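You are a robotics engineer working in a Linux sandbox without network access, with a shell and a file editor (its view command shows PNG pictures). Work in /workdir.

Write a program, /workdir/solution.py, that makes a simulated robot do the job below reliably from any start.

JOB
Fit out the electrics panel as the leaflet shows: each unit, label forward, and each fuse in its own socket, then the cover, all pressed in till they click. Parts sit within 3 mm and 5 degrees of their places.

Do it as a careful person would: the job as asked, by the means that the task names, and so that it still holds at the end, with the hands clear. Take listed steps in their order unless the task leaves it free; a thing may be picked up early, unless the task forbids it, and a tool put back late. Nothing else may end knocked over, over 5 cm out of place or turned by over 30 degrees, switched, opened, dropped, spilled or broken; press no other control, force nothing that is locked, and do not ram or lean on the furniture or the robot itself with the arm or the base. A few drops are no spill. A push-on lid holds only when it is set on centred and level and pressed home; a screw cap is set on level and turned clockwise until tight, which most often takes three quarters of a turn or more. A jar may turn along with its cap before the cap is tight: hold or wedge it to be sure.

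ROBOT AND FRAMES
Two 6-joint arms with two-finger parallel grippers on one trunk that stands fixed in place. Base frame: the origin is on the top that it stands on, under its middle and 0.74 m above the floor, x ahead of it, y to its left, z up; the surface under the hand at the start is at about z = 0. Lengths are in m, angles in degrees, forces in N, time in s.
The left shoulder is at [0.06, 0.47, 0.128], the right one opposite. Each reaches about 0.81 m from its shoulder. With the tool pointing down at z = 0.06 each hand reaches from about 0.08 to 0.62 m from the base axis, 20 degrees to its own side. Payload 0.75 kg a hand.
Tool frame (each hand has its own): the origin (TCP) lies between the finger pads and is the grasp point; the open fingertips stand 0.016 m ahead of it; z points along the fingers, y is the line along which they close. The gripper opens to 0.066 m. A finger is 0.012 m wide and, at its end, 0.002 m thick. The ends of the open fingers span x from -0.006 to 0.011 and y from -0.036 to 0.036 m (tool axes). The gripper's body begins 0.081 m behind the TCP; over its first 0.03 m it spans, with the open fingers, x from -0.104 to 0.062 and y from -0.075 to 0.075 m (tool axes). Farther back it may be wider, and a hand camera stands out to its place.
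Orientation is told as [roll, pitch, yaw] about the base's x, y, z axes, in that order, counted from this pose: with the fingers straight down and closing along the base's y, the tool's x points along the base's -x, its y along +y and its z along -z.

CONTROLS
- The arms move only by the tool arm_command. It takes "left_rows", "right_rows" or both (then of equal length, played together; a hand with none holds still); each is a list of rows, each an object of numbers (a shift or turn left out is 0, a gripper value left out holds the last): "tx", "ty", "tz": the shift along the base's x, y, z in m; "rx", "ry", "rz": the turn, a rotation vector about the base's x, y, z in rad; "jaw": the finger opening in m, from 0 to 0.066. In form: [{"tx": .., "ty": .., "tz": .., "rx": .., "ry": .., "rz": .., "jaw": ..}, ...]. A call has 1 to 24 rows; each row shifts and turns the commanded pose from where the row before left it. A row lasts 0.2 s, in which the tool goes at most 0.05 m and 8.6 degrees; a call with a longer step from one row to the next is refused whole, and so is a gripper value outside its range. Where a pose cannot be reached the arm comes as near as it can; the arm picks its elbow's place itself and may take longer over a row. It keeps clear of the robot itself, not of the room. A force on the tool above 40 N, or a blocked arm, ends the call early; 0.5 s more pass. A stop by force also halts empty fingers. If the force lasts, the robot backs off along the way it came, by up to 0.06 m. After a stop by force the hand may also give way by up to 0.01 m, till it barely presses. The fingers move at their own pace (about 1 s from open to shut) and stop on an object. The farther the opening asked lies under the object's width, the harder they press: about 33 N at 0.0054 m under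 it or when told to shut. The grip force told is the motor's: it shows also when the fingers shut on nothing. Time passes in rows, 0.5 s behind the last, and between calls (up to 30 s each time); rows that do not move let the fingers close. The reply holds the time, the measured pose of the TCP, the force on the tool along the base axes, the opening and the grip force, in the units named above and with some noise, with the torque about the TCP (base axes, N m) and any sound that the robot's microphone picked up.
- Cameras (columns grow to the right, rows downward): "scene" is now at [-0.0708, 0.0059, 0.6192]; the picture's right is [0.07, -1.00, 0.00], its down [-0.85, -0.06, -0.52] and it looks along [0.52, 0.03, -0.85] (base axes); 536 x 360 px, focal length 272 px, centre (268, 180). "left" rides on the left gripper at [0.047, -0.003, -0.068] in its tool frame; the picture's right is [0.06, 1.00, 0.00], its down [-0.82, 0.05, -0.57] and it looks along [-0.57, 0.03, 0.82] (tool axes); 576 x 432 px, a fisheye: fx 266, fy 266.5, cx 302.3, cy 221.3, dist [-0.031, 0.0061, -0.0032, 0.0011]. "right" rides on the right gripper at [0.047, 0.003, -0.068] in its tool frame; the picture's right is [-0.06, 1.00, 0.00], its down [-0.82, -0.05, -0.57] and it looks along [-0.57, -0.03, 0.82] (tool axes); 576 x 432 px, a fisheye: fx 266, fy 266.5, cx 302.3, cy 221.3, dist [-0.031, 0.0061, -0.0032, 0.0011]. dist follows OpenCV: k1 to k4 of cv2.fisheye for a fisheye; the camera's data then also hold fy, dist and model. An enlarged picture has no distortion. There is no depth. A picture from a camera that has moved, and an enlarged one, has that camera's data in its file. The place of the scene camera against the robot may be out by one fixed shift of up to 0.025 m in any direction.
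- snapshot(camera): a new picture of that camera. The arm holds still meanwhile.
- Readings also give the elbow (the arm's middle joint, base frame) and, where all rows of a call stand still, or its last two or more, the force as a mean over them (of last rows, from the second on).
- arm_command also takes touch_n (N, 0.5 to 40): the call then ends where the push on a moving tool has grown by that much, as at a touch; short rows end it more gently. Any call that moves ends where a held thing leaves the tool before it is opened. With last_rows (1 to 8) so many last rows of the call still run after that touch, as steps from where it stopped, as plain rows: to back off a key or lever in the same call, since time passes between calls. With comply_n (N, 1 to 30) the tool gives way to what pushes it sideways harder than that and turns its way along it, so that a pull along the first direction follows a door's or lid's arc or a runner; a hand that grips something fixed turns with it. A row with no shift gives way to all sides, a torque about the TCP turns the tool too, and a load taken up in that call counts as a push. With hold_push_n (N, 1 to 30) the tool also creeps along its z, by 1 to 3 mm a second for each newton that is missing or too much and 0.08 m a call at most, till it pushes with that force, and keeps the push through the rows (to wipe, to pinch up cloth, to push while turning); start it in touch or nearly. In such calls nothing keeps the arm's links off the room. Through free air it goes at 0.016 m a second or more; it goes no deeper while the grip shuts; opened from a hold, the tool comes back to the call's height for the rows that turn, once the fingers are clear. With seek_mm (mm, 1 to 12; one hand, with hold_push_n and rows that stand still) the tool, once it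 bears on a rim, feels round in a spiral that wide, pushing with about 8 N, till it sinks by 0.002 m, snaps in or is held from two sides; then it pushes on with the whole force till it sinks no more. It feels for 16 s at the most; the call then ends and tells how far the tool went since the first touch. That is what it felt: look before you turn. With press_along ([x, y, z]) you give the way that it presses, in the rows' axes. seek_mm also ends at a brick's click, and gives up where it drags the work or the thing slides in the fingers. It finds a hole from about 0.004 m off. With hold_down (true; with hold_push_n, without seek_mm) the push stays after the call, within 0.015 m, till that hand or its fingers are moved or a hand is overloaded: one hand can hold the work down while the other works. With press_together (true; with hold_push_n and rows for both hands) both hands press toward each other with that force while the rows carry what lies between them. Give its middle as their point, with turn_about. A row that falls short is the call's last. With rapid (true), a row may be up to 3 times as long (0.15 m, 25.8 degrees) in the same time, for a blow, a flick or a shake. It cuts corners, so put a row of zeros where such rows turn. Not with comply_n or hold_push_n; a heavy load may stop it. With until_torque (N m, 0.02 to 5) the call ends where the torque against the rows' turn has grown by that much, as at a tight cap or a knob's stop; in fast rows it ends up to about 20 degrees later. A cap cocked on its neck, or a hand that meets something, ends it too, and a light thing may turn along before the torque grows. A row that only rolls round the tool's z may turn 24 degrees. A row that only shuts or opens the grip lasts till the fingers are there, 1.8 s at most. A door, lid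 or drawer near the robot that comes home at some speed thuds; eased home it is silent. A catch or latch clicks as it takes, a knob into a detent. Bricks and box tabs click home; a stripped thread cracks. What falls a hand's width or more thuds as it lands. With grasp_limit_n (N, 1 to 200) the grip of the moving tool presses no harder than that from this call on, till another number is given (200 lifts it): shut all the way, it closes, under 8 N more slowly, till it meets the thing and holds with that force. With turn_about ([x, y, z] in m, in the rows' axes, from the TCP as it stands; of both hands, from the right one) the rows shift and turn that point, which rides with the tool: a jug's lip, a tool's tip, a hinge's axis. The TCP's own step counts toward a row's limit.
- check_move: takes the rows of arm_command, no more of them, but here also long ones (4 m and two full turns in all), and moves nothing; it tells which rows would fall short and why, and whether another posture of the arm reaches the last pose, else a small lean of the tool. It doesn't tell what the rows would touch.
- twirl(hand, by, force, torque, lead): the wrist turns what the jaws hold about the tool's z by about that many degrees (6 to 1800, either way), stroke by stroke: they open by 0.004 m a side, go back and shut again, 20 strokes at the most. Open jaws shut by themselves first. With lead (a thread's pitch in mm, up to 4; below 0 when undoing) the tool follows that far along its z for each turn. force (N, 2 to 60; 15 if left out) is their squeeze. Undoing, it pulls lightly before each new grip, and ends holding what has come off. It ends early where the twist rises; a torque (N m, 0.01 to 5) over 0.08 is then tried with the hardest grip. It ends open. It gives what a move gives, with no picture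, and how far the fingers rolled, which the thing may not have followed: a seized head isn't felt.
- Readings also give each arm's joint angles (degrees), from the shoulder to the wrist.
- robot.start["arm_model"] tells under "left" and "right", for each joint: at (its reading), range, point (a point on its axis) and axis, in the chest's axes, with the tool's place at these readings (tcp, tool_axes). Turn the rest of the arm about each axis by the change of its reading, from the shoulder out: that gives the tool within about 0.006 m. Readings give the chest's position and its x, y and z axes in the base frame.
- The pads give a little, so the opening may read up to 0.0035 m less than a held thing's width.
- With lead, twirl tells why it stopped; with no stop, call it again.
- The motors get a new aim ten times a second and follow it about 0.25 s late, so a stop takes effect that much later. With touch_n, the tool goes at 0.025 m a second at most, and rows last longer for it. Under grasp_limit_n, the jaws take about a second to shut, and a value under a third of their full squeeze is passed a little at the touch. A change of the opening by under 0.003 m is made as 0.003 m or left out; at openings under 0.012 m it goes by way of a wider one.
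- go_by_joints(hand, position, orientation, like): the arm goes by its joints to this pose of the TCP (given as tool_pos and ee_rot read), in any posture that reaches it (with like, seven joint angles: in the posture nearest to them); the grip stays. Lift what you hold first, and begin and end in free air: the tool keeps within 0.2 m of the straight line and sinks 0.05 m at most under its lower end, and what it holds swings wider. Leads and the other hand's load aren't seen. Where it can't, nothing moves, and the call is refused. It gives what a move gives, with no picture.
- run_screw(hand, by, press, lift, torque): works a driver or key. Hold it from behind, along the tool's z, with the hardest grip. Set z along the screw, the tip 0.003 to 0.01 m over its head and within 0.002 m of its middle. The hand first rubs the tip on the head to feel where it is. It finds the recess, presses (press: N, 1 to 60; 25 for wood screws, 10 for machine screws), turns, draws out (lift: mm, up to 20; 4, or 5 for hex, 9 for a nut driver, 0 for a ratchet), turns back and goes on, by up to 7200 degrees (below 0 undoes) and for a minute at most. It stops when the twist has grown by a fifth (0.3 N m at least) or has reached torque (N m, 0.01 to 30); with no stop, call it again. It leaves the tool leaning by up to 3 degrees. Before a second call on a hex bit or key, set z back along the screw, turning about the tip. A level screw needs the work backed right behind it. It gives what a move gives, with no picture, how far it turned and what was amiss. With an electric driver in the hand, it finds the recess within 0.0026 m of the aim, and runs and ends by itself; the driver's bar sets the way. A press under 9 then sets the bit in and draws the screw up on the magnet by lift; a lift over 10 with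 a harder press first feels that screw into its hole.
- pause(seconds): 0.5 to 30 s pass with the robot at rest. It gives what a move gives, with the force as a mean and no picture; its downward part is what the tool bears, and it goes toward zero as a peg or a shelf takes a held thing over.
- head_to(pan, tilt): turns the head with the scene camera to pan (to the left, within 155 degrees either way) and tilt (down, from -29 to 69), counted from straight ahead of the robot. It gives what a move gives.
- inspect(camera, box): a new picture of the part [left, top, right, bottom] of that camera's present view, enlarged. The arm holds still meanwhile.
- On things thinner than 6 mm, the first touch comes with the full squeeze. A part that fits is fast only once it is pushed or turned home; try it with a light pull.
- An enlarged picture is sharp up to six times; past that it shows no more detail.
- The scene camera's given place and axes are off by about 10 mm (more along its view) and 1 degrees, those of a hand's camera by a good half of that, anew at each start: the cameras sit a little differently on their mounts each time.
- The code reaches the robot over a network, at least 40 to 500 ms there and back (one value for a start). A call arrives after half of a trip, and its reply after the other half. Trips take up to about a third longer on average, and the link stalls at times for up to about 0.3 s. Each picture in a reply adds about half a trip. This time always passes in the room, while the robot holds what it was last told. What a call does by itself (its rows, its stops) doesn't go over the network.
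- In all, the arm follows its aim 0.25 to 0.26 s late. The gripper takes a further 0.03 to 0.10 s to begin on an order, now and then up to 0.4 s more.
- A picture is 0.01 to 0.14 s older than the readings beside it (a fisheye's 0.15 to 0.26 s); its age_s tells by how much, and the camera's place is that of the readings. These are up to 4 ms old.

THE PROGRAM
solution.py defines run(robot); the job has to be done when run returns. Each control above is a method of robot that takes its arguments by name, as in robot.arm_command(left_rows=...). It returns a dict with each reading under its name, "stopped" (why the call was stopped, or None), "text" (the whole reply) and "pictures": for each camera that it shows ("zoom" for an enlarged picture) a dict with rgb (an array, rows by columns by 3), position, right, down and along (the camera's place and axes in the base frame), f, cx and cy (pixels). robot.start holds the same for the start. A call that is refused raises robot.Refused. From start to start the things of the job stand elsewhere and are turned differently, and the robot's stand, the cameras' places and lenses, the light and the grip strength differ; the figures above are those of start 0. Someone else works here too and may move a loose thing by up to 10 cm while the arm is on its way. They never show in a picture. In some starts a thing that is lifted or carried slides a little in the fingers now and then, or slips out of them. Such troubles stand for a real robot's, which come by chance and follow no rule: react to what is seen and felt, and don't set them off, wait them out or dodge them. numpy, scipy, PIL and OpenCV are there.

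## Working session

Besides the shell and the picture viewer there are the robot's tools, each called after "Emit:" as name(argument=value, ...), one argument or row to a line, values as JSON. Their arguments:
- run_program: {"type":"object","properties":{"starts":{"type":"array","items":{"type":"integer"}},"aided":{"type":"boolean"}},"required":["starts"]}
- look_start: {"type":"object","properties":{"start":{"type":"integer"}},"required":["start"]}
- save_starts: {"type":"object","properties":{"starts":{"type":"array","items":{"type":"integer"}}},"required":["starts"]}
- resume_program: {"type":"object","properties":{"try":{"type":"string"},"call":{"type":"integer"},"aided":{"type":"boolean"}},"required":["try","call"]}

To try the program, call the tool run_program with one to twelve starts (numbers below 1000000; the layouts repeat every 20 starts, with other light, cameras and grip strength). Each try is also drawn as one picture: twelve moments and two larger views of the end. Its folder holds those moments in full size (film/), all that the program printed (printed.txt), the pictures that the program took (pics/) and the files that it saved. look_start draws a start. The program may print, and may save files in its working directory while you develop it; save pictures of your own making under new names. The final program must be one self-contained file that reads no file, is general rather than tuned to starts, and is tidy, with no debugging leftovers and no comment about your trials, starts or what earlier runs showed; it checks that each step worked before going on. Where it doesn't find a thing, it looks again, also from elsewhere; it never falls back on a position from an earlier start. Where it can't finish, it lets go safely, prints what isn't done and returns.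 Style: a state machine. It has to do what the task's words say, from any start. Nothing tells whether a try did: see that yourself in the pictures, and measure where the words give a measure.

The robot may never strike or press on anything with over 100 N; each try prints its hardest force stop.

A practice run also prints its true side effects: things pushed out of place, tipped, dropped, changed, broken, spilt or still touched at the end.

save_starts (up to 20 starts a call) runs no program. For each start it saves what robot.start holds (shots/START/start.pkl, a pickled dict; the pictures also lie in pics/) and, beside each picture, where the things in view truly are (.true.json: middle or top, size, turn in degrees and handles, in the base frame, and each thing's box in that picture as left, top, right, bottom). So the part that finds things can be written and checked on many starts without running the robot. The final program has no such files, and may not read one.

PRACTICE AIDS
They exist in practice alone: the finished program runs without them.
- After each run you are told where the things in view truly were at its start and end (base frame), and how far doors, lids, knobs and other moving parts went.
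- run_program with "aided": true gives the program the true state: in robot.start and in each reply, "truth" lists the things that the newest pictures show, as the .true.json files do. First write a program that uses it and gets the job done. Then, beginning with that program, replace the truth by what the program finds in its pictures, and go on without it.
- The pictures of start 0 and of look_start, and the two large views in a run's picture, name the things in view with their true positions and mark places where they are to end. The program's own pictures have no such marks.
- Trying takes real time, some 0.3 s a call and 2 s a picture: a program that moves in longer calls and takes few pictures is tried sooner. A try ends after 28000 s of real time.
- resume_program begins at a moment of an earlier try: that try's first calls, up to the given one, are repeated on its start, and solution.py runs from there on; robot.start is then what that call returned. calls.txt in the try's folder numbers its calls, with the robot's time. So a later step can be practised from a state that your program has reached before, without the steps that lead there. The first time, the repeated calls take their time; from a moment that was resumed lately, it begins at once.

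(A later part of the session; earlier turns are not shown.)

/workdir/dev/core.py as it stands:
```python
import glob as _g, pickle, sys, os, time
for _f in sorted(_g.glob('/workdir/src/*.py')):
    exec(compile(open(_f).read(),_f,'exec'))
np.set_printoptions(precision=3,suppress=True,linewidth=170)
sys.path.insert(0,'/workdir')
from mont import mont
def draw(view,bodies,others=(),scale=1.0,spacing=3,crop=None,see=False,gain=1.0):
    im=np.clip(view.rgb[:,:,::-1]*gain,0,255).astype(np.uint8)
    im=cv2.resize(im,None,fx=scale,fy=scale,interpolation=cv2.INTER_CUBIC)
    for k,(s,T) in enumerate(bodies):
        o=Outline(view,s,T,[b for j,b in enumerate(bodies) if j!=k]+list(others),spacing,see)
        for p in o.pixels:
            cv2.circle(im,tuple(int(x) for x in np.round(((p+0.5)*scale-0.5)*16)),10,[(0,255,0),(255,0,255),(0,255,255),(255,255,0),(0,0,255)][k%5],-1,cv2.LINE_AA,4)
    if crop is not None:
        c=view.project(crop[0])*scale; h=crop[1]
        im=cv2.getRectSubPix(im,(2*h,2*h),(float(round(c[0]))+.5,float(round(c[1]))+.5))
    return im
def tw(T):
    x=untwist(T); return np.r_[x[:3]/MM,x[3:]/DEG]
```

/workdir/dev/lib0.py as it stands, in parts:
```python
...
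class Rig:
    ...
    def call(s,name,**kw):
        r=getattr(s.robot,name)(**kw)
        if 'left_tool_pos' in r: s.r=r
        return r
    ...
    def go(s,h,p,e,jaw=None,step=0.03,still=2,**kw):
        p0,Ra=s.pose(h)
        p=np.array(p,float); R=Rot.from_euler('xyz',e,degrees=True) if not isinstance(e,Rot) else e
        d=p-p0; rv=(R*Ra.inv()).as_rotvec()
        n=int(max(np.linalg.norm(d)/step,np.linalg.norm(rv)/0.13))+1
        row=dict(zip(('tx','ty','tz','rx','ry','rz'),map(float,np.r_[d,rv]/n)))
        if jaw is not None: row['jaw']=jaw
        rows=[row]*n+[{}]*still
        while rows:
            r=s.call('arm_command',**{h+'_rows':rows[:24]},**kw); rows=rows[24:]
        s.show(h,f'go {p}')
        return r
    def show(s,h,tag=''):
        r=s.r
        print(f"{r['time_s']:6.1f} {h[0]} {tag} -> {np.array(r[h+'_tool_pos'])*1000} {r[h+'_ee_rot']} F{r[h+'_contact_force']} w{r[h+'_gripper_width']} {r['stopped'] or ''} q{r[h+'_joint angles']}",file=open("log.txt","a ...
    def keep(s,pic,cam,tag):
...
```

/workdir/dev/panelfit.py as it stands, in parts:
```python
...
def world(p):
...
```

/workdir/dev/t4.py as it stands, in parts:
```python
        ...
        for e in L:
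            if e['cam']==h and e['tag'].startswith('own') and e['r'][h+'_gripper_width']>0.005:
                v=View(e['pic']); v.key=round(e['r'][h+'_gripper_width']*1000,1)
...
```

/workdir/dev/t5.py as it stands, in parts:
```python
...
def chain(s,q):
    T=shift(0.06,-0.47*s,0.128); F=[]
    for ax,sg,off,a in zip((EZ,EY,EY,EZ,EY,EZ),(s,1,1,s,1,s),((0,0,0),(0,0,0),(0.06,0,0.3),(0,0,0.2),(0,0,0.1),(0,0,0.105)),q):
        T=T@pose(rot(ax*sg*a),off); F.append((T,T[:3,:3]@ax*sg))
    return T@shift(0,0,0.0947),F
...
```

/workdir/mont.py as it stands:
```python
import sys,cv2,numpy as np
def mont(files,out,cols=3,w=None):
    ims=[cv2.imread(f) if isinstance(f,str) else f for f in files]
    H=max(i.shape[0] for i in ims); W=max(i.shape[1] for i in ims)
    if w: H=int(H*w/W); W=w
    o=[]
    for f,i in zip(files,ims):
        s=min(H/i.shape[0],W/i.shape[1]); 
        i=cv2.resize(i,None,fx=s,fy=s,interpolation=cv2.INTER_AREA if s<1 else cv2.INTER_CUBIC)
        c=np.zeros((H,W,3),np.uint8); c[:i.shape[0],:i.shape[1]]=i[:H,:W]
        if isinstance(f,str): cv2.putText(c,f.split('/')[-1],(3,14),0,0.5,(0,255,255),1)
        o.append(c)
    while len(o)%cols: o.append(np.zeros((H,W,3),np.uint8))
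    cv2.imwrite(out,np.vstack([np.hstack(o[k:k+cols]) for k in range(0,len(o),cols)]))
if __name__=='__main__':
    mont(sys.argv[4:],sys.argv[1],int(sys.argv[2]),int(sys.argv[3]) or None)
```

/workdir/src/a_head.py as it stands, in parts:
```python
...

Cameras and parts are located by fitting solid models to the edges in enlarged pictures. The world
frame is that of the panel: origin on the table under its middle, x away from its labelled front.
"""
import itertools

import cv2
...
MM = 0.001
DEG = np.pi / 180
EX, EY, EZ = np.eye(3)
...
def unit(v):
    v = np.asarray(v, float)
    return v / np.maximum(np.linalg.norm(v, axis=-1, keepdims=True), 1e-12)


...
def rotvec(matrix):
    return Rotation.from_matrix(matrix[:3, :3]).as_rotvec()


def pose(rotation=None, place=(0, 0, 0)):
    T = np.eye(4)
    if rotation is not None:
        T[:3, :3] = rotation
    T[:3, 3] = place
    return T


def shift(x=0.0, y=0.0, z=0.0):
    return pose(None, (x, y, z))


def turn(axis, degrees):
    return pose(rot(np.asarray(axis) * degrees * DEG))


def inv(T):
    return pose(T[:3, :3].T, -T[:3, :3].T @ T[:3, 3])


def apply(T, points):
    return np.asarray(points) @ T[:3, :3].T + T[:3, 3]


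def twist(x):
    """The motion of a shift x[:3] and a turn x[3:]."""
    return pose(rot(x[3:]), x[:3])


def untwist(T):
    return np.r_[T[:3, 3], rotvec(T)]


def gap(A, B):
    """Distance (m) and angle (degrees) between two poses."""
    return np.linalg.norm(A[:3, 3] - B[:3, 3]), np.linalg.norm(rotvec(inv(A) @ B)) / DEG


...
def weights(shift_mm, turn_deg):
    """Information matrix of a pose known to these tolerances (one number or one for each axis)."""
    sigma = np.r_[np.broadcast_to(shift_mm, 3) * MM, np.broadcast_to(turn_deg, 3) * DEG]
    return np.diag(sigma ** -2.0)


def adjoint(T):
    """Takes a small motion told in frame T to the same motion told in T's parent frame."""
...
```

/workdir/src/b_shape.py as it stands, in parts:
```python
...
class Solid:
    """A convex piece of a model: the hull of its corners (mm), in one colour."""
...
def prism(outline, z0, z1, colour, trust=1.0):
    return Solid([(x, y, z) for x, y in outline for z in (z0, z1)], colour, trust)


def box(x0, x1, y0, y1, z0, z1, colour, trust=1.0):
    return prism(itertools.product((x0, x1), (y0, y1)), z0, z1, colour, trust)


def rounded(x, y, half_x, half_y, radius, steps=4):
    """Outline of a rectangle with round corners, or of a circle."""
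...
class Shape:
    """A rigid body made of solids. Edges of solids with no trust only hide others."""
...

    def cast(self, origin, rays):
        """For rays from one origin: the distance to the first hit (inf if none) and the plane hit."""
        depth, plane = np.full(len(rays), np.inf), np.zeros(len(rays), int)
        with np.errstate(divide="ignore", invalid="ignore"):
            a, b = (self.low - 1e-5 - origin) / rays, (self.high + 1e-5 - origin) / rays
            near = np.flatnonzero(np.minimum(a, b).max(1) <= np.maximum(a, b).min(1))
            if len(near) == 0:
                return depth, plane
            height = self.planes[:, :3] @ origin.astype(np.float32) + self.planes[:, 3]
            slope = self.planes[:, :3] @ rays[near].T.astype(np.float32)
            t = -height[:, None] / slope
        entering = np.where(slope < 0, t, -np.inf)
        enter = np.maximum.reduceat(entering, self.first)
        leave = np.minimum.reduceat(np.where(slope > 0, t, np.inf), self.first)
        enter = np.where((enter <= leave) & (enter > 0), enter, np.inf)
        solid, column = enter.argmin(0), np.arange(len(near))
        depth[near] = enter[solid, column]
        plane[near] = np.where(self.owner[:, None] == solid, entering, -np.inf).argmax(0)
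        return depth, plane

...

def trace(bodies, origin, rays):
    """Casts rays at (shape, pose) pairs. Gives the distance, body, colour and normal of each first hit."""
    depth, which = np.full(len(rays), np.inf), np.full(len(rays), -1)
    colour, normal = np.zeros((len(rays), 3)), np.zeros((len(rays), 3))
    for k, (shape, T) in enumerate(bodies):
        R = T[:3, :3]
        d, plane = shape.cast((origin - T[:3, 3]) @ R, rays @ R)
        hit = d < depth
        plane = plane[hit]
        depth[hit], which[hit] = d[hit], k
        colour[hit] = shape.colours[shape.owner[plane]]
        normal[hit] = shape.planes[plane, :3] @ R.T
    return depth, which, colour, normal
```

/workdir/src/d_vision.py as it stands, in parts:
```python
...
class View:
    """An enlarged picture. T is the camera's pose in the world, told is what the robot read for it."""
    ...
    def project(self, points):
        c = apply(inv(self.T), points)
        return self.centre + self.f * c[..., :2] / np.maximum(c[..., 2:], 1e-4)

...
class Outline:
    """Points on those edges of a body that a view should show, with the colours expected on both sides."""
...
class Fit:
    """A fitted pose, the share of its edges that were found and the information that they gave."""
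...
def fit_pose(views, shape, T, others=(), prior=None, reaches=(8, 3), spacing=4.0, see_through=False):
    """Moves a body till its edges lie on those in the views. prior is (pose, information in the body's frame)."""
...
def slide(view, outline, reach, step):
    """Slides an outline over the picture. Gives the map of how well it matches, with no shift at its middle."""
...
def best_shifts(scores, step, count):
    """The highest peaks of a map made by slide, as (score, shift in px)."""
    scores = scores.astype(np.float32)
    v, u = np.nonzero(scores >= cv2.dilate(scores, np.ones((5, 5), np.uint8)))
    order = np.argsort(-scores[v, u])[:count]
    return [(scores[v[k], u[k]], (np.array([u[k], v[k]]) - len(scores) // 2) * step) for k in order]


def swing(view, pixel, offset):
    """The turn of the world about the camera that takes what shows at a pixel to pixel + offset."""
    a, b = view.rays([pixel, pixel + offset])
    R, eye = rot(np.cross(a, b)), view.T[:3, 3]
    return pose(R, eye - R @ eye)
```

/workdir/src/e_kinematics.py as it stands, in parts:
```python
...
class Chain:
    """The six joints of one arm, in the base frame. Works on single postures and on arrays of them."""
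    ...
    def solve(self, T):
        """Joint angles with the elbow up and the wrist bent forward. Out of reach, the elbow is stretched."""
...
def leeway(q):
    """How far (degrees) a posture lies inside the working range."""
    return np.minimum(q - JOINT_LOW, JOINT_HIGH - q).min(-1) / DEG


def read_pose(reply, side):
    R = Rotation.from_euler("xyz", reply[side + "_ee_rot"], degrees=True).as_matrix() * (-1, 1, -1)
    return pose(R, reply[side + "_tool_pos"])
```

View /workdir/tmp/m.png

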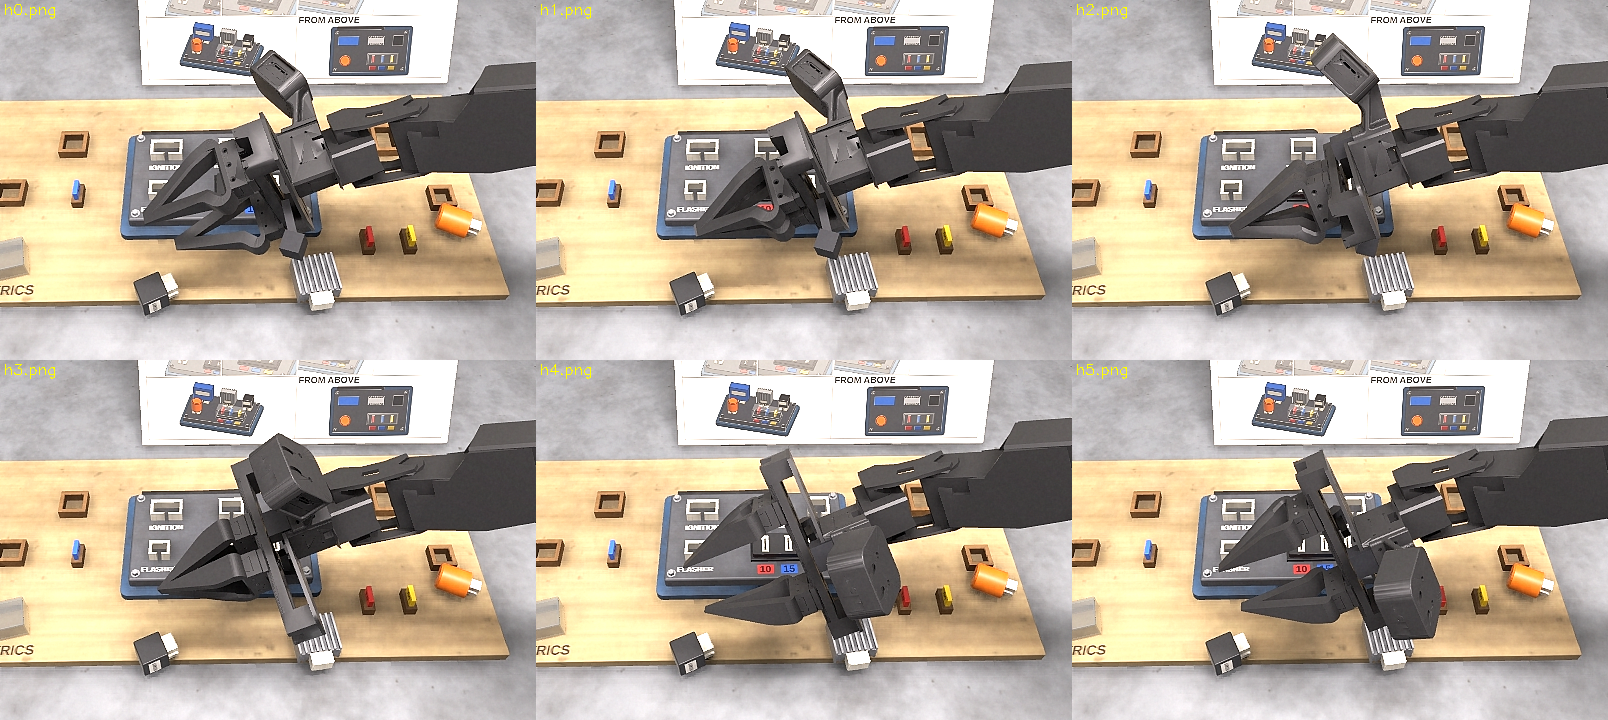

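```bash
cd /workdir; python3 - <<'EOF'
s=open('src/a_head.py').read()
s=s.replace("import itertools\n","import functools\nimport itertools\n")
open('src/a_head.py','w').write(s)
s=open('src/b_shape.py').read()
s=s.replace('''    def cast(self, origin, rays):''','''    @functools.cached_property
    def dots(self):
        """Points along all edges, for telling how near another body is."""
        edges = np.array([e for s in self.solids for e in s.edges])
        dots = [np.linspace(e[:3], e[3:6], int(min(np.linalg.norm(e[3:6] - e[:3]) / 0.004, 30)) + 2) for e in edges]
        dots = np.vstack(dots)
        return dots[np.unique(np.round(dots / 0.001), axis=0, return_index=True)[1]]

    def cast(self, origin, rays):''')
s=s.replace('''def trace(bodies''','''def clearance(body, others, enough):
    """The gap between a (shape, pose) pair and the nearest of the others, but no more than enough."""
    gap_left = enough
    for other in others:
        M = inv(other[1]) @ body[1]
        a, b = body[0], other[0]
        centre, half = apply(M, (a.low + a.high) / 2), np.abs(M[:3, :3]) @ (a.high - a.low) / 2
        if (np.abs(centre - (b.low + b.high) / 2) > half + (b.high - b.low) / 2 + gap_left).any():
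            continue
        for dots, shape in ((apply(M, a.dots), b), (apply(inv(M), b.dots), a)):
            reach = max(gap_left, 0)
            dots = dots[((dots > shape.low - reach) & (dots < shape.high + reach)).all(1)]
            if len(dots):
                gap_left = min(gap_left, float(shape.distance(dots).min()))
    return gap_left


def trace(bodies''')
open('src/b_shape.py','w').write(s)
EOF
cat > src/c_models.py <<'EOF'


# ---------------------------------------------------------------- the things in the room (mm)

WOOD, BROWN, GREY, SLATE, NAVY = (185, 150, 105), (115, 75, 45), (130, 130, 132), (85, 85, 90), (65, 88, 120)
IVORY, BLACK, RUBBER, PAPER = (225, 220, 208), (45, 45, 47), (38, 38, 40), (215, 210, 205)
RED, BLUE, YELLOW, ORANGE = (210, 60, 55), (60, 110, 210), (230, 200, 50), (225, 120, 50)
BOARD_TOP, DECK_TOP, SOCKET_TOP = 14, 40, 53
HERE = np.eye(4)


def collar(x, y, half_x, half_y, wall, z0, z1, colour, slot=0.0):
    """Four walls round a hole, the front one with a slot for a key."""
    x0, x1, y0, y1 = x - half_x, x + half_x, y - half_y, y + half_y
    walls = [(x1 - wall, x1, y0, y1), (x0, x1, y0, y0 + wall), (x0, x1, y1 - wall, y1)]
    walls += [(x0, x0 + wall, y0, y - slot), (x0, x0 + wall, y + slot, y1)] if slot else [(x0, x0 + wall, y0, y1)]
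    return [box(*w, z0, z1, colour) for w in walls]


def make_panel():
    solids = [prism(rounded(0, 0, 70, 112, 9), BOARD_TOP, 24, NAVY), prism(rounded(0, 0, 60, 103, 5), 24, DECK_TOP, SLATE, 0),
              box(60, 71, -35, 98, 22, 38, BLACK, 0), box(-36.5, -7.5, -78, 6, DECK_TOP, 49.5, BLACK, 0)]
    for x, y, half_x, half_y in ((30, 62, 10.5, 18.5), (30, -14, 11.5, 14.5), (30, -74, 12.5, 12.5), (-26, 68, 9, 11.5)):
        solids += collar(x, y, half_x, half_y, 3.15, DECK_TOP, SOCKET_TOP, IVORY, 2.4)
    for y, colour in ((-10, RED), (-36, BLUE), (-62, YELLOW)):
        solids += collar(-22, y, 10.6, 3.7, 2.7, DECK_TOP, 52, IVORY)
        solids.append(box(-53.5, -42.5, y - 9, y + 9, DECK_TOP - 1, DECK_TOP + 0.1, colour))
    return Shape(solids)


TABLE = (Shape([box(-600, 500, -750, 750, -40, 0, GREY, 0)]), HERE)
BOARD = (Shape([box(-140, 140, -300, 300, 0, BOARD_TOP, WOOD)]), HERE)
PANEL = (make_panel(), HERE)
NESTS = [(Shape(collar(*nest, 5, BOARD_TOP, 27, BROWN)), HERE)
         for nest in ((65, 180, 16.5, 16.5), (-15, 245, 14, 17), (65, -205, 20, 15), (-25, -255, 14, 14))]
HOLDERS = [(Shape([box(x - 12.8, x + 12.8, y - 6.1, y + 6.1, BOARD_TOP, 26, BROWN)]), HERE)
           for x, y in ((-15, 165), (-80, -160), (-80, -205))]
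FIXTURES = [TABLE, BOARD, PANEL] + NESTS + HOLDERS
STATION = Shape([solid for shape, _ in FIXTURES for solid in shape.solids])
LEAFLET = Shape([Solid([(x + d, y, z) for x, z in ((0, 0), (135, 265)) for y in (-210, 210) for d in (0, 3)], PAPER)])
MAST = Shape([box(-110, 45, -45, 45, 0, 700, BLACK)])


def finger_solids(opening):
    solids = []
    for side in (1, -1):
        tip = [(x, y, 16) for x in (-1.5, 8.5) for y in (-0.1, 1.5)] + [(x, y, -35) for x in (-20.6, 18.2) for y in (5.1, 24.6)]
        root = [(x, y, z) for x0, x1, z in ((-22, 19, -32), (-29, 31, -48), (-26, 28, -62), (-25, 20, -81))
                for x in (x0, x1) for y in (4.6 if z > -40 else 1.5, 25)]
        for corners, trust in ((tip, 1), (root, 0)):
            solids.append(Solid([(x, side * (y + opening / 2), z) for x, y, z in corners], RUBBER, trust))
    return solids


@functools.lru_cache(maxsize=None)
def fingers_at(tenths):
    return Shape(finger_solids(tenths / 10))


def fingers(opening):
    """The two fingers in the tool frame at an opening in m."""
    return fingers_at(int(round(opening / MM * 10)))


PALM = Shape([box(-26, 26, -75, 75, -112, -81, RUBBER, 0), box(-35, 30, -38, 38, -150, -100, RUBBER, 0),
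              box(20, 66, -16, 16, -95, -58, RUBBER, 0), box(-114, -58, -27, 27, -142, -92, RUBBER, 0),
              box(-75, -20, -18, 18, -148, -112, RUBBER, 0)])
# The upper arm, the two halves of the forearm and the wrist, each in the frame of the joint that it follows.
LINKS = {1: Shape([box(-25, 25, -32, 32, 0, 320, RUBBER, 0)]), 2: Shape([box(-25, 25, -32, 32, -25, 200, RUBBER, 0)]),
         3: Shape([box(-24, 24, -42, 42, 0, 118, RUBBER, 0)]), 4: Shape([box(-35, 35, -32, 32, -18, 65, RUBBER, 0)])}
EOF
cat > src/f_robot.py <<'EOF'


# ---------------------------------------------------------------- the arms and cameras

OPEN = 0.066
# How far (degrees) a command has to lead each joint: for each N m of weight, and to overcome its friction.
SAG = np.array([0, -0.22, -0.11, -0.55, -0.4, 0])
FRICTION = np.array([0.17, 0.6, 0.2, 0.19, 0.27, 0.21])
FRICTION_BY_LOAD = np.array([0, 0.09, 0.09, 0.1, 0, 0])
MASSES = ((1, (0.02, 0, 0.2), 0.8), (2, (0, 0, 0.1), 0.32), (3, (0, 0, 0.05), 0.41), (4, (0, 0, 0.05), 0.12),
          (5, (-0.012, 0, 0), 0.6))
WIDE_BOX, FINGER_BOX = (122, 0, 482, 360), (152, 20, 452, 320)


class Arm:
    """One arm with its camera. Postures are joint angles as read; poses are true ones, in the world."""

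    def __init__(self, rig, side):
        self.rig, self.side, self.chain = rig, side, Chain(side)
        self.lens = rig.robot.start["pictures"][side]
        self.told_mount = inv(read_pose(rig.robot.start, side)) @ View(self.lens).told
        self.mount, self.offsets = self.told_mount, np.zeros(6)
        self.mount_prior = (self.told_mount, weights((3, 3, 7), 0.6))
        self.read(rig.robot.start)
        self.aim, self.aim_known = self.chain.tool(self.q), False

    def read(self, reply):
        self.q = self.chain.solve(read_pose(reply, self.side))
        self.opening = reply[self.side + "_gripper_width"]
        self.force = np.array(reply[self.side + "_contact_force"])

    def tool(self, q=None):
        return self.rig.base @ self.chain.tool((self.q if q is None else q) + self.offsets)

    def posture(self, T):
        return self.chain.solve(inv(self.rig.base) @ T) - self.offsets

    def bodies(self, q=None, opening=None):
        q = self.q if q is None else q
        frames, T = self.chain.frames(q + self.offsets), self.tool(q)
        return ([(fingers(self.opening if opening is None else opening), T), (PALM, T)]
                + [(shape, self.rig.base @ frames[k]) for k, shape in LINKS.items()])

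    def command_for(self, q, direction):
        """The pose to command so that the soft joints, moving in these directions, come to this posture."""
        frames, load = self.chain.frames(q), np.zeros(6)
        for link, centre, mass in MASSES:
            for j in range(link + 1):
                lever = apply(frames[link], centre) - frames[j][:3, 3]
                load[j] += 9.81 * mass * self.chain.signs[j] * (frames[j][:2, JOINT_AXES[j]] @ (-lever[1], lever[0]))
        return self.chain.tool(q + DEG * (SAG * load + direction * (FRICTION + FRICTION_BY_LOAD * np.abs(load))))

    def send(self, aims, jaw=None, **options):
        """Commands these poses one after the other. Gives the last reply."""
        rows = []
        for aim in aims:
            step = np.r_[aim[:3, 3] - self.aim[:3, 3], rotvec(aim[:3, :3] @ self.aim[:3, :3].T)]
            count = int(max(np.linalg.norm(step[:3]) / 0.048, np.linalg.norm(step[3:]) / 0.145)) + 1
            rows += [dict(zip(("tx", "ty", "tz", "rx", "ry", "rz"), (step / count).tolist())) for _ in range(count)]
            self.aim = aim
        if jaw is not None:
            rows[0]["jaw"] = float(np.clip(jaw, 0, OPEN))
        for k in range(0, len(rows), 24):
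            reply = self.rig.call("arm_command", **{self.side + "_rows": rows[k:k + 24]}, **options)
            if reply["stopped"]:
                self.aim, self.aim_known = self.command_for(self.q, 0), False
                break
        return reply

    def follow(self, postures, pace=1.0, jaw=None, free=True, **options):
        """Goes through postures, straight in joint space, and leaves the motors slack at the last. True if not stopped."""
        aims, start = [], self.q
        for goal in postures:
            probe = self.chain.tool(np.linspace(start, goal, 7))
            speed = np.max([gap(a, b) for a, b in zip(probe, probe[1:])], 0) * 6 / (0.036, 7.5)
            direction = np.clip((goal - start) / (0.08 * DEG), -1, 1)
            count = int(speed.max() / pace) + 1
            aims += [self.command_for(q, direction) for q in np.linspace(start, goal, count + 1)[1:]]
            start = goal
        aims += [aims[-1]] * 3 + [self.command_for(start, 0)]
        if self.send(aims, jaw, **options)["stopped"]:
            return False
        if free:
            miss = (self.q - start) * (0.4 if self.aim_known else 1.0)
            self.aim, self.aim_known = self.command_for(start + miss, 0), True
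        return True

    def line(self, T, start=None):
        """Postures on the straight way to a pose."""
        start = self.tool() if start is None else start
        distance, turned = gap(start, T)
        parts = np.linspace(0, 1, int(max(distance / 0.03, turned / 10)) + 2)[1:]
        way = untwist(inv(start) @ T)
        return [self.posture(start @ twist(way * part)) for part in parts]

    def settle(self, T, point=(0, 0, 0), within=0.0005, tries=5):
        """Corrects the pose till a point of the tool lies where it does at T. Gives the distance left."""
        for attempt in range(tries + 1):
            miss = np.linalg.norm(apply(self.tool(), point) - apply(T, point))
            if attempt == tries or (miss < within and gap(self.tool(), T)[1] < within / 0.001) or not self.follow([self.posture(T)]):
                break
        return miss

    def set_jaw(self, opening, **options):
        """Opens or shuts the fingers and waits till they are there."""
        self.send([self.aim] * 3, opening, **options)
        for _ in range(3):
            before = self.opening
            if abs(before - opening) < 0.001:
                break
            self.send([self.aim])
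            if abs(self.opening - before) < 0.0003:
                break

    def enlarge(self, box_px):
        view = View(self.rig.call("inspect", camera=self.side, box=[float(b) for b in box_px])["pictures"]["zoom"])
        view.T, view.arm, view.q = self.tool() @ self.mount, self, self.q
        return view

    def look_at(self, point, radius):
        """An enlarged picture of what lies within a radius round a point."""
        c = apply(inv(self.tool() @ self.mount), point)
        off_axis = np.arctan2(np.hypot(*c[:2]), c[2])
        bent = off_axis * (1 + np.polyval(np.r_[self.lens["dist"][::-1], 0], off_axis ** 2))
        centre = np.array([self.lens["cx"], self.lens["cy"]]) + self.lens["f"] * bent * unit(c[:2])
        size = np.array(self.lens["rgb"].shape[1::-1])
        half = np.clip(self.lens["f"] * np.arctan(radius / np.linalg.norm(c)), 48, 180)
        centre = np.clip(centre, half, size - half)
        return self.enlarge(np.r_[centre - half, centre + half])


class Rig:
    """The robot, with what has been learnt of where its arms and cameras truly are."""

    def __init__(self, robot):
        self.robot, self.base, self.heard = robot, np.eye(4), ""
        self.arms = [Arm(self, "left"), Arm(self, "right")]
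        self.sightings, self.base_prior, self.scene, self.scene_pose = [], None, None, None

    def call(self, name, **arguments):
        reply = getattr(self.robot, name)(**arguments)
        if "left_tool_pos" in reply:
            for arm in self.arms:
                arm.read(reply)
        return reply

    def other(self, arm):
        return self.arms[1 - self.arms.index(arm)]

    def bodies(self):
        return [body for arm in self.arms for body in arm.bodies()]

    def scene_view(self, points):
        """An enlarged picture from the scene camera that holds these points."""
        self.scene.T = self.scene_pose
        pixels = self.scene.project(np.asarray(points)) + 0.5
        half = np.clip(((pixels.max(0) - pixels.min(0)) / self.scene.size).max(), 1 / 6, 1) * self.scene.size / 2
        centre = np.clip((pixels.max(0) + pixels.min(0)) / 2, half, self.scene.size - half)
        view = View(self.call("inspect", camera="scene", box=np.r_[centre - half, centre + half].tolist())["pictures"]["zoom"])
        view.T = self.scene_pose
        return view

    def measure_mount(self, arm):
        """Finds how a hand's camera sits on its mount from the look of the fingers at two openings."""
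        backdrop = [(Shape([box(-2000, 2000, -2000, 2000, 300, 310, GREY, 0)]), HERE)]
        A = adjoint(inv(arm.told_mount))
        T, info = HERE, A.T @ weights((3, 3, 7), 0.6) @ A
        for opening in (0.03, OPEN):
            arm.set_jaw(opening)
            view, shape = arm.enlarge(FINGER_BOX), fingers(arm.opening)
            view.T = arm.told_mount
            outline = Outline(view, shape, T, backdrop, 4)
            fits = []
            for _, offset in best_shifts(slide(view, outline, 36, 2), 2, 3):
                rays = view.rays([outline.pixels.mean(0), outline.pixels.mean(0) + offset])
                fits.append(fit_pose([view], shape, pose(None, (rays[1] - rays[0]) * 0.075) @ T, backdrop, (T, info), (14, 8, 4, 2)))
            best = max(fits, key=lambda fit: fit.score)
            if best.score > 0.4:
                T, info = best.T, info + best.info
            note("fingers", arm.side, opening, best.score, tw(best.T))
        arm.mount = inv(T) @ arm.told_mount
        A = adjoint(arm.mount)
        arm.mount_prior = (arm.mount, A.T @ np.linalg.inv(np.linalg.inv(info) + np.linalg.inv(weights(0.15, 0.08))) @ A)

    def sight(self, view, others, rough=False):
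        """Places a hand's view against the station and, if that is sure, calibrates the arms anew with it."""
        predicted = view.T
        fit = locate(view, others) if rough else place_camera([view], others, weights(2, 0.7), (8, 4, 2))
        note("sight", view.arm.side, fit.score, fit.count, tw(inv(predicted) @ fit.T))
        if fit.score < 0.45 or fit.count < 100:
            view.T = predicted
            return False
        view.T = fit.T
        stiff = weights(100, 50)
        info = np.linalg.inv(np.linalg.inv(fit.info + stiff) + np.linalg.inv(weights(0.3, 0.08)))
        self.sightings.append((view.arm, view.q, fit.T, np.linalg.cholesky(info).T))
        self.calibrate()
        return True

    def calibrate(self):
        """Finds the joint offsets, camera mounts and place of the base that agree best with all sightings."""
        scale = np.array([MM] * 3 + [DEG] * 3)

        def adopt(x):
            self.base = self.base_prior @ twist(x[24:] * scale)
            for arm, y in zip(self.arms, x[:24].reshape(2, 12)):
                arm.offsets, arm.mount = y[:6] * DEG, arm.mount_prior[0] @ twist(y[6:] * scale)

        def errors(x):
            adopt(x)
            rows = [root @ untwist(inv(T) @ arm.tool(q) @ arm.mount) for arm, q, T, root in self.sightings]
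            rows = [row / (1 + row @ row / 30) ** 0.25 for row in rows]
            for arm, y in zip(self.arms, x[:24].reshape(2, 12)):
                rows += [y[:6] / (1, 1, 1, 3, 3, 3), np.linalg.cholesky(arm.mount_prior[1]).T @ (y[6:] * scale)]
            return np.concatenate(rows + [x[24:] / (20, 20, 0.5, 0.05, 0.05, 1.5)])

        start = np.concatenate([np.r_[arm.offsets / DEG, untwist(inv(arm.mount_prior[0]) @ arm.mount) / scale] for arm in self.arms]
                               + [untwist(inv(self.base_prior) @ self.base) / scale])
        adopt(least_squares(errors, start, ftol=1e-4, max_nfev=12).x)
EOF
cat >> src/d_vision.py <<'EOF'


def place_camera(views, others, known, reaches):
    """Fits the pose that these views share to the station. known is the information on it, in the camera's frame."""
    T = views[0].T
    A = adjoint(inv(T))
    fit = fit_pose(views, STATION, HERE, others, (HERE, A.T @ known @ A), reaches, 5.0)
    A = adjoint(T)
    return Fit(inv(fit.T) @ T, fit.score, fit.count, A.T @ fit.info @ A)


def locate(view, others, reach=66):
    """Like place_camera, for a view whose pose may be out by centimetres and several degrees."""
    guess, candidates, fits = view.T, [], []
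    for roll in (-7.5, -4.5, -1.5, 1.5, 4.5, 7.5):
        view.T = guess @ turn(EZ, roll)
        outline = Outline(view, STATION, HERE, others, 5)
        if len(outline.pixels) > 20:
            candidates += [(score, inv(swing(view, outline.pixels.mean(0), offset)) @ view.T)
                           for score, offset in best_shifts(slide(view, outline, reach, 3), 3, 2)]
    for _, view.T in sorted(candidates, key=lambda c: -c[0])[:3]:
        fits.append(place_camera([view], others, weights(20, 8), (16, 10, 5, 3)))
    view.T = guess
    return max(fits, key=lambda fit: fit.score, default=Fit(guess))
EOF
cat >> dev/core.py <<'EOF'
def note(*a):
    print(*[round(float(x),4) if isinstance(x,(float,np.floating)) else x for x in a],file=open('log.txt','a'))
EOF
python3 - <<'EOF'
import pickle
s=pickle.load(open('/workdir/shots/0/start.pkl','rb'))
print({k:v for k,v in s['pictures']['left'].items() if k!='rgb'})
print({k:v for k,v in s['pictures']['scene'].items() if k!='rgb'})
L=pickle.load(open('/workdir/runs/006_start0/log.pkl','rb'))
print({k:v for k,v in L[-1]['pic'].items() if k!='rgb'})
EOF
```

```text
{'position': array([0.2407, 0.0374, 0.333 ]), 'right': array([-0.0617,  0.9981,  0.0116]), 'down': array([0.8203, 0.044 , 0.5702]), 'along': array([ 0.5686,  0.0446, -0.8214]), 'f': 266.0, 'cx': 302.3, 'cy': 221.3, 'fy': 266.5, 'dist': array([-0.031 ,  0.0061, -0.0032,  0.0011]), 'model': 'fisheye', 'age_s': 0.215}
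{'position': array([-0.0708,  0.0059,  0.6192]), 'right': array([ 0.0662, -0.9978,  0.    ]), 'down': array([-0.8505, -0.0565, -0.5229]), 'along': array([ 0.5218,  0.0346, -0.8524]), 'f': 272.3, 'cx': 268.0, 'cy': 180.0, 'age_s': 0.091}
{'position': array([-5.720e-02, -1.000e-04,  6.334e-01]), 'right': array([-5.e-04, -1.e+00,  0.e+00]), 'down': array([-7.664e-01,  4.000e-04, -6.424e-01]), 'along': array([ 6.424e-01, -3.000e-04, -7.664e-01]), 'f': 608.2, 'cx': 189.8, 'cy': -40.0, 'age_s': 0.117}
```

```bash
cd /workdir; cat > src/g_paths.py <<'EOF'


# ---------------------------------------------------------------- moving through the room

DOWN = np.diag([-1.0, 1.0, -1.0])


def hand_pose(place, yaw=0.0, lean=(0.0, 0.0)):
    """A tool pose with the fingers down, turned by yaw and then leant about x and y (degrees)."""
    return pose(rot(np.r_[lean, 0] * DEG) @ rot(EZ * yaw * DEG) @ DOWN, place)


def room_at(arm, q, obstacles, enough, opening=None, load=None):
    """The gap between an arm in a posture, with its load (shape, pose in the hand), and the obstacles."""
    bodies = arm.bodies(q, opening) + ([(load[0], arm.tool(q) @ load[1])] if load else [])
    for body in bodies:
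        enough = clearance(body, obstacles, enough)
        if enough < 0:
            break
    return enough


def find_route(arm, goal, obstacles, load=None, margin=0.018):
    """Postures that lead an arm to a goal with a margin to the obstacles, or None."""
    ends = [(arm.tool(q), room_at(arm, q, obstacles, margin, None, load)) for q in (arm.q, goal)]
    nodes = [arm.q, goal]

    @functools.cache
    def passable(i, j):
        probe = arm.tool(np.linspace(nodes[i], nodes[j], 7))
        count = int(6 * np.max([np.array(gap(a, b)) / (0.018, 7) for a, b in zip(probe, probe[1:])])) + 1
        for k in sorted(range(1, count + 1), key=lambda k: k * 0.618 % 1):
            q = nodes[i] + (nodes[j] - nodes[i]) * k / count
            needed = min([margin] + [room - 0.001 + 0.1 * gap(arm.tool(q), T)[0] for T, room in ends])
            if room_at(arm, q, obstacles, max(needed, 0), None, load) < needed:
                return False
        return True

    def length(way):
        return sum(np.linalg.norm((nodes[a] - nodes[b]) * (3, 3, 2, 1, 1, 0.5)) for a, b in zip(way, way[1:]))

    if passable(0, 1):
        return [goal]
    random = np.random.default_rng(0)
    home = apply(arm.rig.base, (0.2, -0.25 * arm.chain.sign, 0.24))
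    spots = [shift(z=dz) @ T for T, _ in ends for dz in (0.04, 0.1)]
    spots += [shift(*0.06 * unit(home - T[:3, 3])) @ T @ shift(z=-dz) for T, _ in ends for dz in (0, 0.05)]
    spots += [pose(arm.tool(arm.q + (goal - arm.q) * part)[:3, :3], home + random.normal(0, 0.06, 3))
              for part in np.linspace(0, 1, 11)]
    for T in spots:
        q = np.clip(arm.posture(T), JOINT_LOW, JOINT_HIGH)
        if room_at(arm, q, obstacles, margin, None, load) >= margin:
            nodes.append(q)
    ways = [(0, *via, 1) for count in (1, 2, 3) for via in itertools.permutations(range(2, len(nodes)), count)]
    for way in sorted(ways, key=lambda way: length(way) + 0.3 * len(way)):
        if all(passable(a, b) for a, b in zip(way, way[1:])):
            return [nodes[k] for k in way[1:] for _ in range(2)][:-1]
    return None
EOF
cat > dev/setup0.py <<'EOF'
from core import *
def park_q(arm): return arm.chain.solve(hand_pose((0.2,-0.42*arm.chain.sign,0.24),20*arm.chain.sign))
def find_station(rig):
    rig.call('head_to',pan=0,tilt=50)
    h,w=rig.robot.start['pictures']['scene']['rgb'].shape[:2]
    v=rig.scene=View(rig.call('inspect',camera='scene',box=[0,0,w,h])['pictures']['zoom'])
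    cands=[]
    for x in(0.22,0.28,0.34,0.4):
        for yaw in range(-15,16,3):
            v.T=inv(shift(x)@turn(EZ,yaw))@v.told
            o=Outline(v,STATION,HERE,(),3)
            cands+=[(s,inv(swing(v,o.pixels.mean(0),d))@v.T) for s,d in best_shifts(slide(v,o,40,2),2,1)]
    fits=[]
    for s,v.T in sorted(cands,key=lambda c:-c[0])[:4]:
        fits.append(place_camera([v],(),weights(30,5),(8,5,3,2)))
    best=max(fits,key=lambda f:f.score); rig.scene_pose=best.T
    z=rig.scene_view([(x,y,0) for x in(-.15,.15) for y in(-.31,.31)])
    f=place_camera([z],(),weights(20,3),(8,4,2)); rig.scene_pose=v.T=z.T=f.T
    B=f.T@inv(v.told); yaw=np.arctan2(B[1,0]-B[0,1],B[0,0]+B[1,1])/DEG
    p=apply(inv(B),(0,0,0)); 
    told=apply(v.told,apply(inv(f.T),(0,0,0))); eye=v.told[:3,3]; p=eye+(told-eye)*eye[2]/(eye[2]-told[2])
    rig.base=rig.base_prior=turn(EZ,yaw)@shift(*-p)
    note('station',best.score,f.score,tw(inv(rig.base)))
    fits=[]
    for x in(0.14,0.19):
      for y in(-.12,0,.12):
        T=shift(x,y); o=Outline(v,LEAFLET,T,FIXTURES,3)
        for s,d in best_shifts(slide(v,o,24,2),2,2):
            T1=swing(v,o.pixels.mean(0),d)@T; e=v.T[:3,3]; p=e+(T1[:3,3]-e)*e[2]/(e[2]-T1[2,3]); T1=shift(*p)
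            fits.append(fit_pose([v],LEAFLET,T1,FIXTURES,(T1,weights((30,30,.5),(.1,2,5))),(10,5,3)))
    f=max(fits,key=lambda f:f.score); note('leaflet',f.score,tw(f.T),apply(inv(rig.base),f.T[:3,3]))
    rig.room=FIXTURES+[(LEAFLET,f.T),(MAST,rig.base)]
    return v,z
def go(rig,arm,q):
    t=time.time(); way=find_route(arm,q,rig.room+rig.other(arm).bodies()); t=time.time()-t
    ok=way is not None and arm.follow(way)
    note('go',arm.side,way and len(way),ok,t,tw(inv(arm.tool(q))@arm.tool()))
    return ok
def calibrate_arms(rig,keep=lambda *a:0):
    for arm in rig.arms:
        s=-arm.chain.sign
        for k,(target,yaw,lean,d) in enumerate((((0,0.03*s,0.04),0,(0,0),0.22),((0,0.02*s,0.04),-80*s,(-15*s,0),0.17),((-0.01,0,0.04),60*s,(-20*s,-10),0.17),((0,0,0.04),-20*s,(-25*s,20),0.2))):
            T=hand_pose((0,0,0),yaw,lean); cam=T@arm.told_mount
            ray=cam[:3,:3]@unit((0,-0.28,1))
            T[:3,3]=np.array(target)-ray*d-cam[:3,3]
            q=arm.posture(T); note('view',leeway(q),T[:3,3],room_at(arm,q,rig.room,0.05))
            go(rig,arm,np.clip(q,JOINT_LOW,JOINT_HIGH))
            if k==0: rig.measure_mount(arm)
            v=arm.enlarge(WIDE_BOX); t=time.time(); rig.sight(v,arm.bodies()[:1],rough=True); note('t',time.time()-t,arm.offsets/DEG,tw(inv(rig.base))); keep('calib',v)
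        go(rig,arm,park_q(arm))
EOF
cat > solution.py <<'EOF'
import sys; sys.path.insert(0,'/workdir/dev')
from setup0 import *
def run(robot):
    rig=Rig(robot); L=[]
    def keep(tag,v,**k):
        L.append(dict(tag=tag,rgb=v.rgb.astype(np.uint8),f=v.f,centre=v.centre,T=v.T,told=v.told,side=v.arm.side if hasattr(v,'arm') else None,q=getattr(v,'q',None),arms=[(a.q,a.tool(),a.opening) for a in rig.arms],**k))
    for arm in rig.arms: arm.follow([park_q(arm)])
    v,z=find_station(rig); keep('full',v); keep('board',z)
    truth={t['name']:t for t in rig.call('snapshot',camera='scene')['truth']}
    keep('all',rig.scene_view([(x,y,0) for x in(-.24,.22) for y in(-.38,.38)]))
    for xs in((-.24,0.0),(-.02,.22)):
        for ys in((-.38,0.02),(-.02,.38)):
            keep('tile',rig.scene_view([(x,y,zz) for x in xs for y in ys for zz in(0,.04)]))
    keep('panel',rig.scene_view([(0,0,0.04)]))
    W=shift(*-np.r_[truth['electrics panel']['centre'][:2],0])
    names=[n for n in truth if not n.startswith('electrics')]
    for n in names: keep('szoom',rig.scene_view([apply(W,truth[n]['centre'])]),name=n)
    calibrate_arms(rig,keep)
    for arm in rig.arms:
        s=-arm.chain.sign
        for n in names:
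            p=apply(W,truth[n]['centre'])
            if (p[1]>0)!=(s>0) or n.startswith('yellow'): continue
            opts=[]
            for yaw in range(-180,180,20):
                for lean in(0,15,30):
                    T=hand_pose((0,0,0),yaw); d=unit(np.r_[(p-apply(rig.base,arm.chain.shoulder))[:2],0])
                    T=pose(rot(np.cross(d,EZ)*lean*DEG))@T
                    T[:3,3]=p-T[:3,:3]@(-0.02,0,0.075); q=arm.posture(T)
                    if leeway(q)>2 and T[2,3]>0.085 and room_at(arm,q,rig.room,0.02)>=0.02: opts.append((yaw,lean,q))
            a=min(opts,key=lambda o:o[1]*3+abs(o[2][5]/DEG-30)); b=min(opts,key=lambda o:o[1]*3+abs(abs((o[0]-a[0]+180)%360-180)-120)+0.1*abs(o[2][5]/DEG))
            for o in (a,b):
                if go(rig,arm,o[2]):
                    v=arm.look_at(p,0.065); keep('hzoom',v,name=n)
                    f=place_camera([v],arm.bodies()[:1],weights(2,0.7),(8,4,2)); note('check',n,f.score,f.count,tw(inv(v.T)@f.T))
        T=arm.tool()
        for k in range(3):
            T=T@shift(0.002,0.003,-0.004); arm.follow(arm.line(T))
            for j in range(4): note('settle',tw(inv(T)@arm.tool())); arm.follow([arm.posture(T)])
        go(rig,arm,park_q(arm))
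    pickle.dump(dict(L=L,truth=truth,W=W,base=rig.base,cal=[(a.offsets,a.mount) for a in rig.arms]),open('log.pkl','wb'))
EOF
```

```text
(no output)
```

Emit:
run_program(
  starts=[0,4],
  aided=true,
)

```text
start 0: the program crashed; ended at 17 s after 12 calls; force stops 0; side effects: none; picture: runs/009_start0/film.png
truly, at the start (base frame, m): ignition unit middle [0.422, -0.261, 0.026], turned 123.0 degrees; voltage regulator middle [0.215, -0.098, 0.026], turned 97.0 degrees; starter relay middle [0.207, 0.067, 0.028], turned -159.0 degrees; flasher relay middle [0.282, -0.262, 0.029], turned 155.0 degrees; red fuse middle [0.264, -0.16, 0.029], turned -90.0 degrees; blue fuse middle [0.329, 0.165, 0.029], turned -90.0 degrees; yellow fuse middle [0.264, -0.205, 0.029], turned -90.0 degrees; fuse cover middle [0.241, 0.252, 0.026], turned -76.0 degrees; electrics panel middle [0.345, 0.0, 0.034], turned -90.0 degrees; electrics board middle [0.344, 0.0, 0.014], turned -90.0 degrees; electrics leaflet middle [0.611, -0.107, 0.133], turned -90.0 degrees
truly, at the end (base frame, m): ignition unit middle [0.422, -0.261, 0.026], turned 123.0 degrees; voltage regulator middle [0.215, -0.098, 0.026], turned 97.0 degrees; starter relay middle [0.207, 0.067, 0.028], turned -159.0 degrees; flasher relay middle [0.282, -0.262, 0.029], turned 155.0 degrees; red fuse middle [0.264, -0.16, 0.029], turned -90.0 degrees; blue fuse middle [0.329, 0.165, 0.029], turned -90.0 degrees; yellow fuse middle [0.264, -0.205, 0.029], turned -90.0 degrees; fuse cover middle [0.241, 0.252, 0.026], turned -76.0 degrees
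Traceback (most recent call last):
  File "solution.py", line 15, in run
    W=shift(*-np.r_[truth['electrics panel']['centre'][:2],0])
                    ~~~~~^^^^^^^^^^^^^^^^^^^
KeyError: 'electrics panel'

start 4: the program crashed; ended at 15 s after 12 calls; force stops 0; side effects: none; picture: runs/009_start4/film.png
truly, at the start (base frame, m): ignition unit middle [0.274, -0.224, 0.042], turned 123.0 degrees; voltage regulator middle [0.417, 0.062, 0.026], turned -163.0 degrees; starter relay middle [0.282, 0.329, 0.014], turned 145.0 degrees; flasher relay middle [0.186, -0.055, 0.029], turned 171.0 degrees; red fuse middle [0.214, -0.16, 0.029], turned -90.0 degrees; blue fuse middle [0.279, 0.165, 0.029], turned -90.0 degrees; yellow fuse middle [0.214, -0.205, 0.029], turned -90.0 degrees; fuse cover middle [0.156, 0.197, 0.026], turned -107.0 degrees; electrics panel middle [0.295, 0.0, 0.034], turned -90.0 degrees; electrics board middle [0.294, 0.0, 0.014], turned -90.0 degrees; electrics leaflet middle [0.577, 0.027, 0.133], turned -90.0 degrees
truly, at the end (base frame, m): ignition unit middle [0.274, -0.224, 0.042], turned 123.0 degrees; voltage regulator middle [0.417, 0.062, 0.026], turned -163.0 degrees; starter relay middle [0.282, 0.329, 0.014], turned 145.0 degrees; flasher relay middle [0.186, -0.055, 0.029], turned 171.0 degrees; red fuse middle [0.214, -0.16, 0.029], turned -90.0 degrees; blue fuse middle [0.279, 0.165, 0.029], turned -90.0 degrees; yellow fuse middle [0.214, -0.205, 0.029], turned -90.0 degrees; fuse cover middle [0.156, 0.197, 0.026], turned -107.0 degrees
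Traceback (most recent call last):
  File "solution.py", line 15, in run
    W=shift(*-np.r_[truth['electrics panel']['centre'][:2],0])
                    ~~~~~^^^^^^^^^^^^^^^^^^^
KeyError: 'electrics panel'
```

```bash
cd /workdir; cat runs/009_start*/log.txt; python3 - <<'EOF'
s=open('solution.py').read()
s=s.replace("for t in rig.call('snapshot',camera='scene')['truth']}","for t in list(robot.start['truth'])+list(rig.call('snapshot',camera='scene')['truth'])}")
s=s.replace("W=shift(*-np.r_[truth['electrics panel']['centre'][:2],0])","W=shift(-0.0805-truth['red fuse']['centre'][0])")
open('solution.py','w').write(s)
EOF
```

```text
station 0.686 0.7889 [349.11   -9.132   0.      0.      0.      0.704]
leaflet 0.7186 [ 176.271 -108.234    0.407   -0.051   -0.235    0.159] [ 0.527 -0.115  0.   ]
station 0.6966 0.8199 [294.491  -9.737   0.      0.      0.      0.192]
leaflet 0.6865 [192.259  24.838   0.359  -0.016   0.091   0.889] [0.487 0.016 0.   ]
```

Emit:
run_program(
  starts=[0,4],
  aided=true,
)

```text
start 0: the program ran to its end; ended at 243 s after 106 calls; force stops 0; side effects: none; picture: runs/010_start0/film.png
truly, at the start (base frame, m): ignition unit middle [0.422, -0.261, 0.026], turned 123.0 degrees; voltage regulator middle [0.215, -0.098, 0.026], turned 97.0 degrees; starter relay middle [0.207, 0.067, 0.028], turned -159.0 degrees; flasher relay middle [0.282, -0.262, 0.029], turned 155.0 degrees; red fuse middle [0.264, -0.16, 0.029], turned -90.0 degrees; blue fuse middle [0.329, 0.165, 0.029], turned -90.0 degrees; yellow fuse middle [0.264, -0.205, 0.029], turned -90.0 degrees; fuse cover middle [0.241, 0.252, 0.026], turned -76.0 degrees; electrics panel middle [0.345, 0.0, 0.034], turned -90.0 degrees; electrics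 board middle [0.344, 0.0, 0.014], turned -90.0 degrees; electrics leaflet middle [0.611, -0.107, 0.133], turned -90.0 degrees
truly, at the end (base frame, m): ignition unit middle [0.422, -0.261, 0.026], turned 123.0 degrees; voltage regulator middle [0.215, -0.098, 0.026], turned 97.0 degrees; starter relay middle [0.207, 0.067, 0.028], turned -159.0 degrees; flasher relay middle [0.282, -0.262, 0.029], turned 155.0 degrees; red fuse middle [0.264, -0.16, 0.029], turned -90.0 degrees; blue fuse middle [0.329, 0.165, 0.029], turned -90.0 degrees; yellow fuse middle [0.264, -0.205, 0.029], turned -90.0 degrees; fuse cover middle [0.241, 0.252, 0.026], turned -76.0 degrees

start 4: the program ran to its end; ended at 229 s after 106 calls; force stops 0; side effects: none; picture: runs/010_start4/film.png
truly, at the start (base frame, m): ignition unit middle [0.274, -0.224, 0.042], turned 123.0 degrees; voltage regulator middle [0.417, 0.062, 0.026], turned -163.0 degrees; starter relay middle [0.282, 0.329, 0.014], turned 145.0 degrees; flasher relay middle [0.186, -0.055, 0.029], turned 171.0 degrees; red fuse middle [0.214, -0.16, 0.029], turned -90.0 degrees; blue fuse middle [0.279, 0.165, 0.029], turned -90.0 degrees; yellow fuse middle [0.214, -0.205, 0.029], turned -90.0 degrees; fuse cover middle [0.156, 0.197, 0.026], turned -107.0 degrees; electrics panel middle [0.295, 0.0, 0.034], turned -90.0 degrees; electrics board middle [0.294, 0.0, 0.014], turned -90.0 degrees; electrics leaflet middle [0.577, 0.027, 0.133], turned -90.0 degrees
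truly, at the end (base frame, m): ignition unit middle [0.274, -0.224, 0.042], turned 123.0 degrees; voltage regulator middle [0.417, 0.062, 0.026], turned -163.0 degrees; starter relay middle [0.282, 0.329, 0.014], turned 145.0 degrees; flasher relay middle [0.186, -0.055, 0.029], turned 171.0 degrees; red fuse middle [0.214, -0.16, 0.029], turned -90.0 degrees; blue fuse middle [0.279, 0.165, 0.029], turned -90.0 degrees; yellow fuse middle [0.214, -0.205, 0.029], turned -90.0 degrees; fuse cover middle [0.156, 0.197, 0.026], turned -107.0 degrees
```

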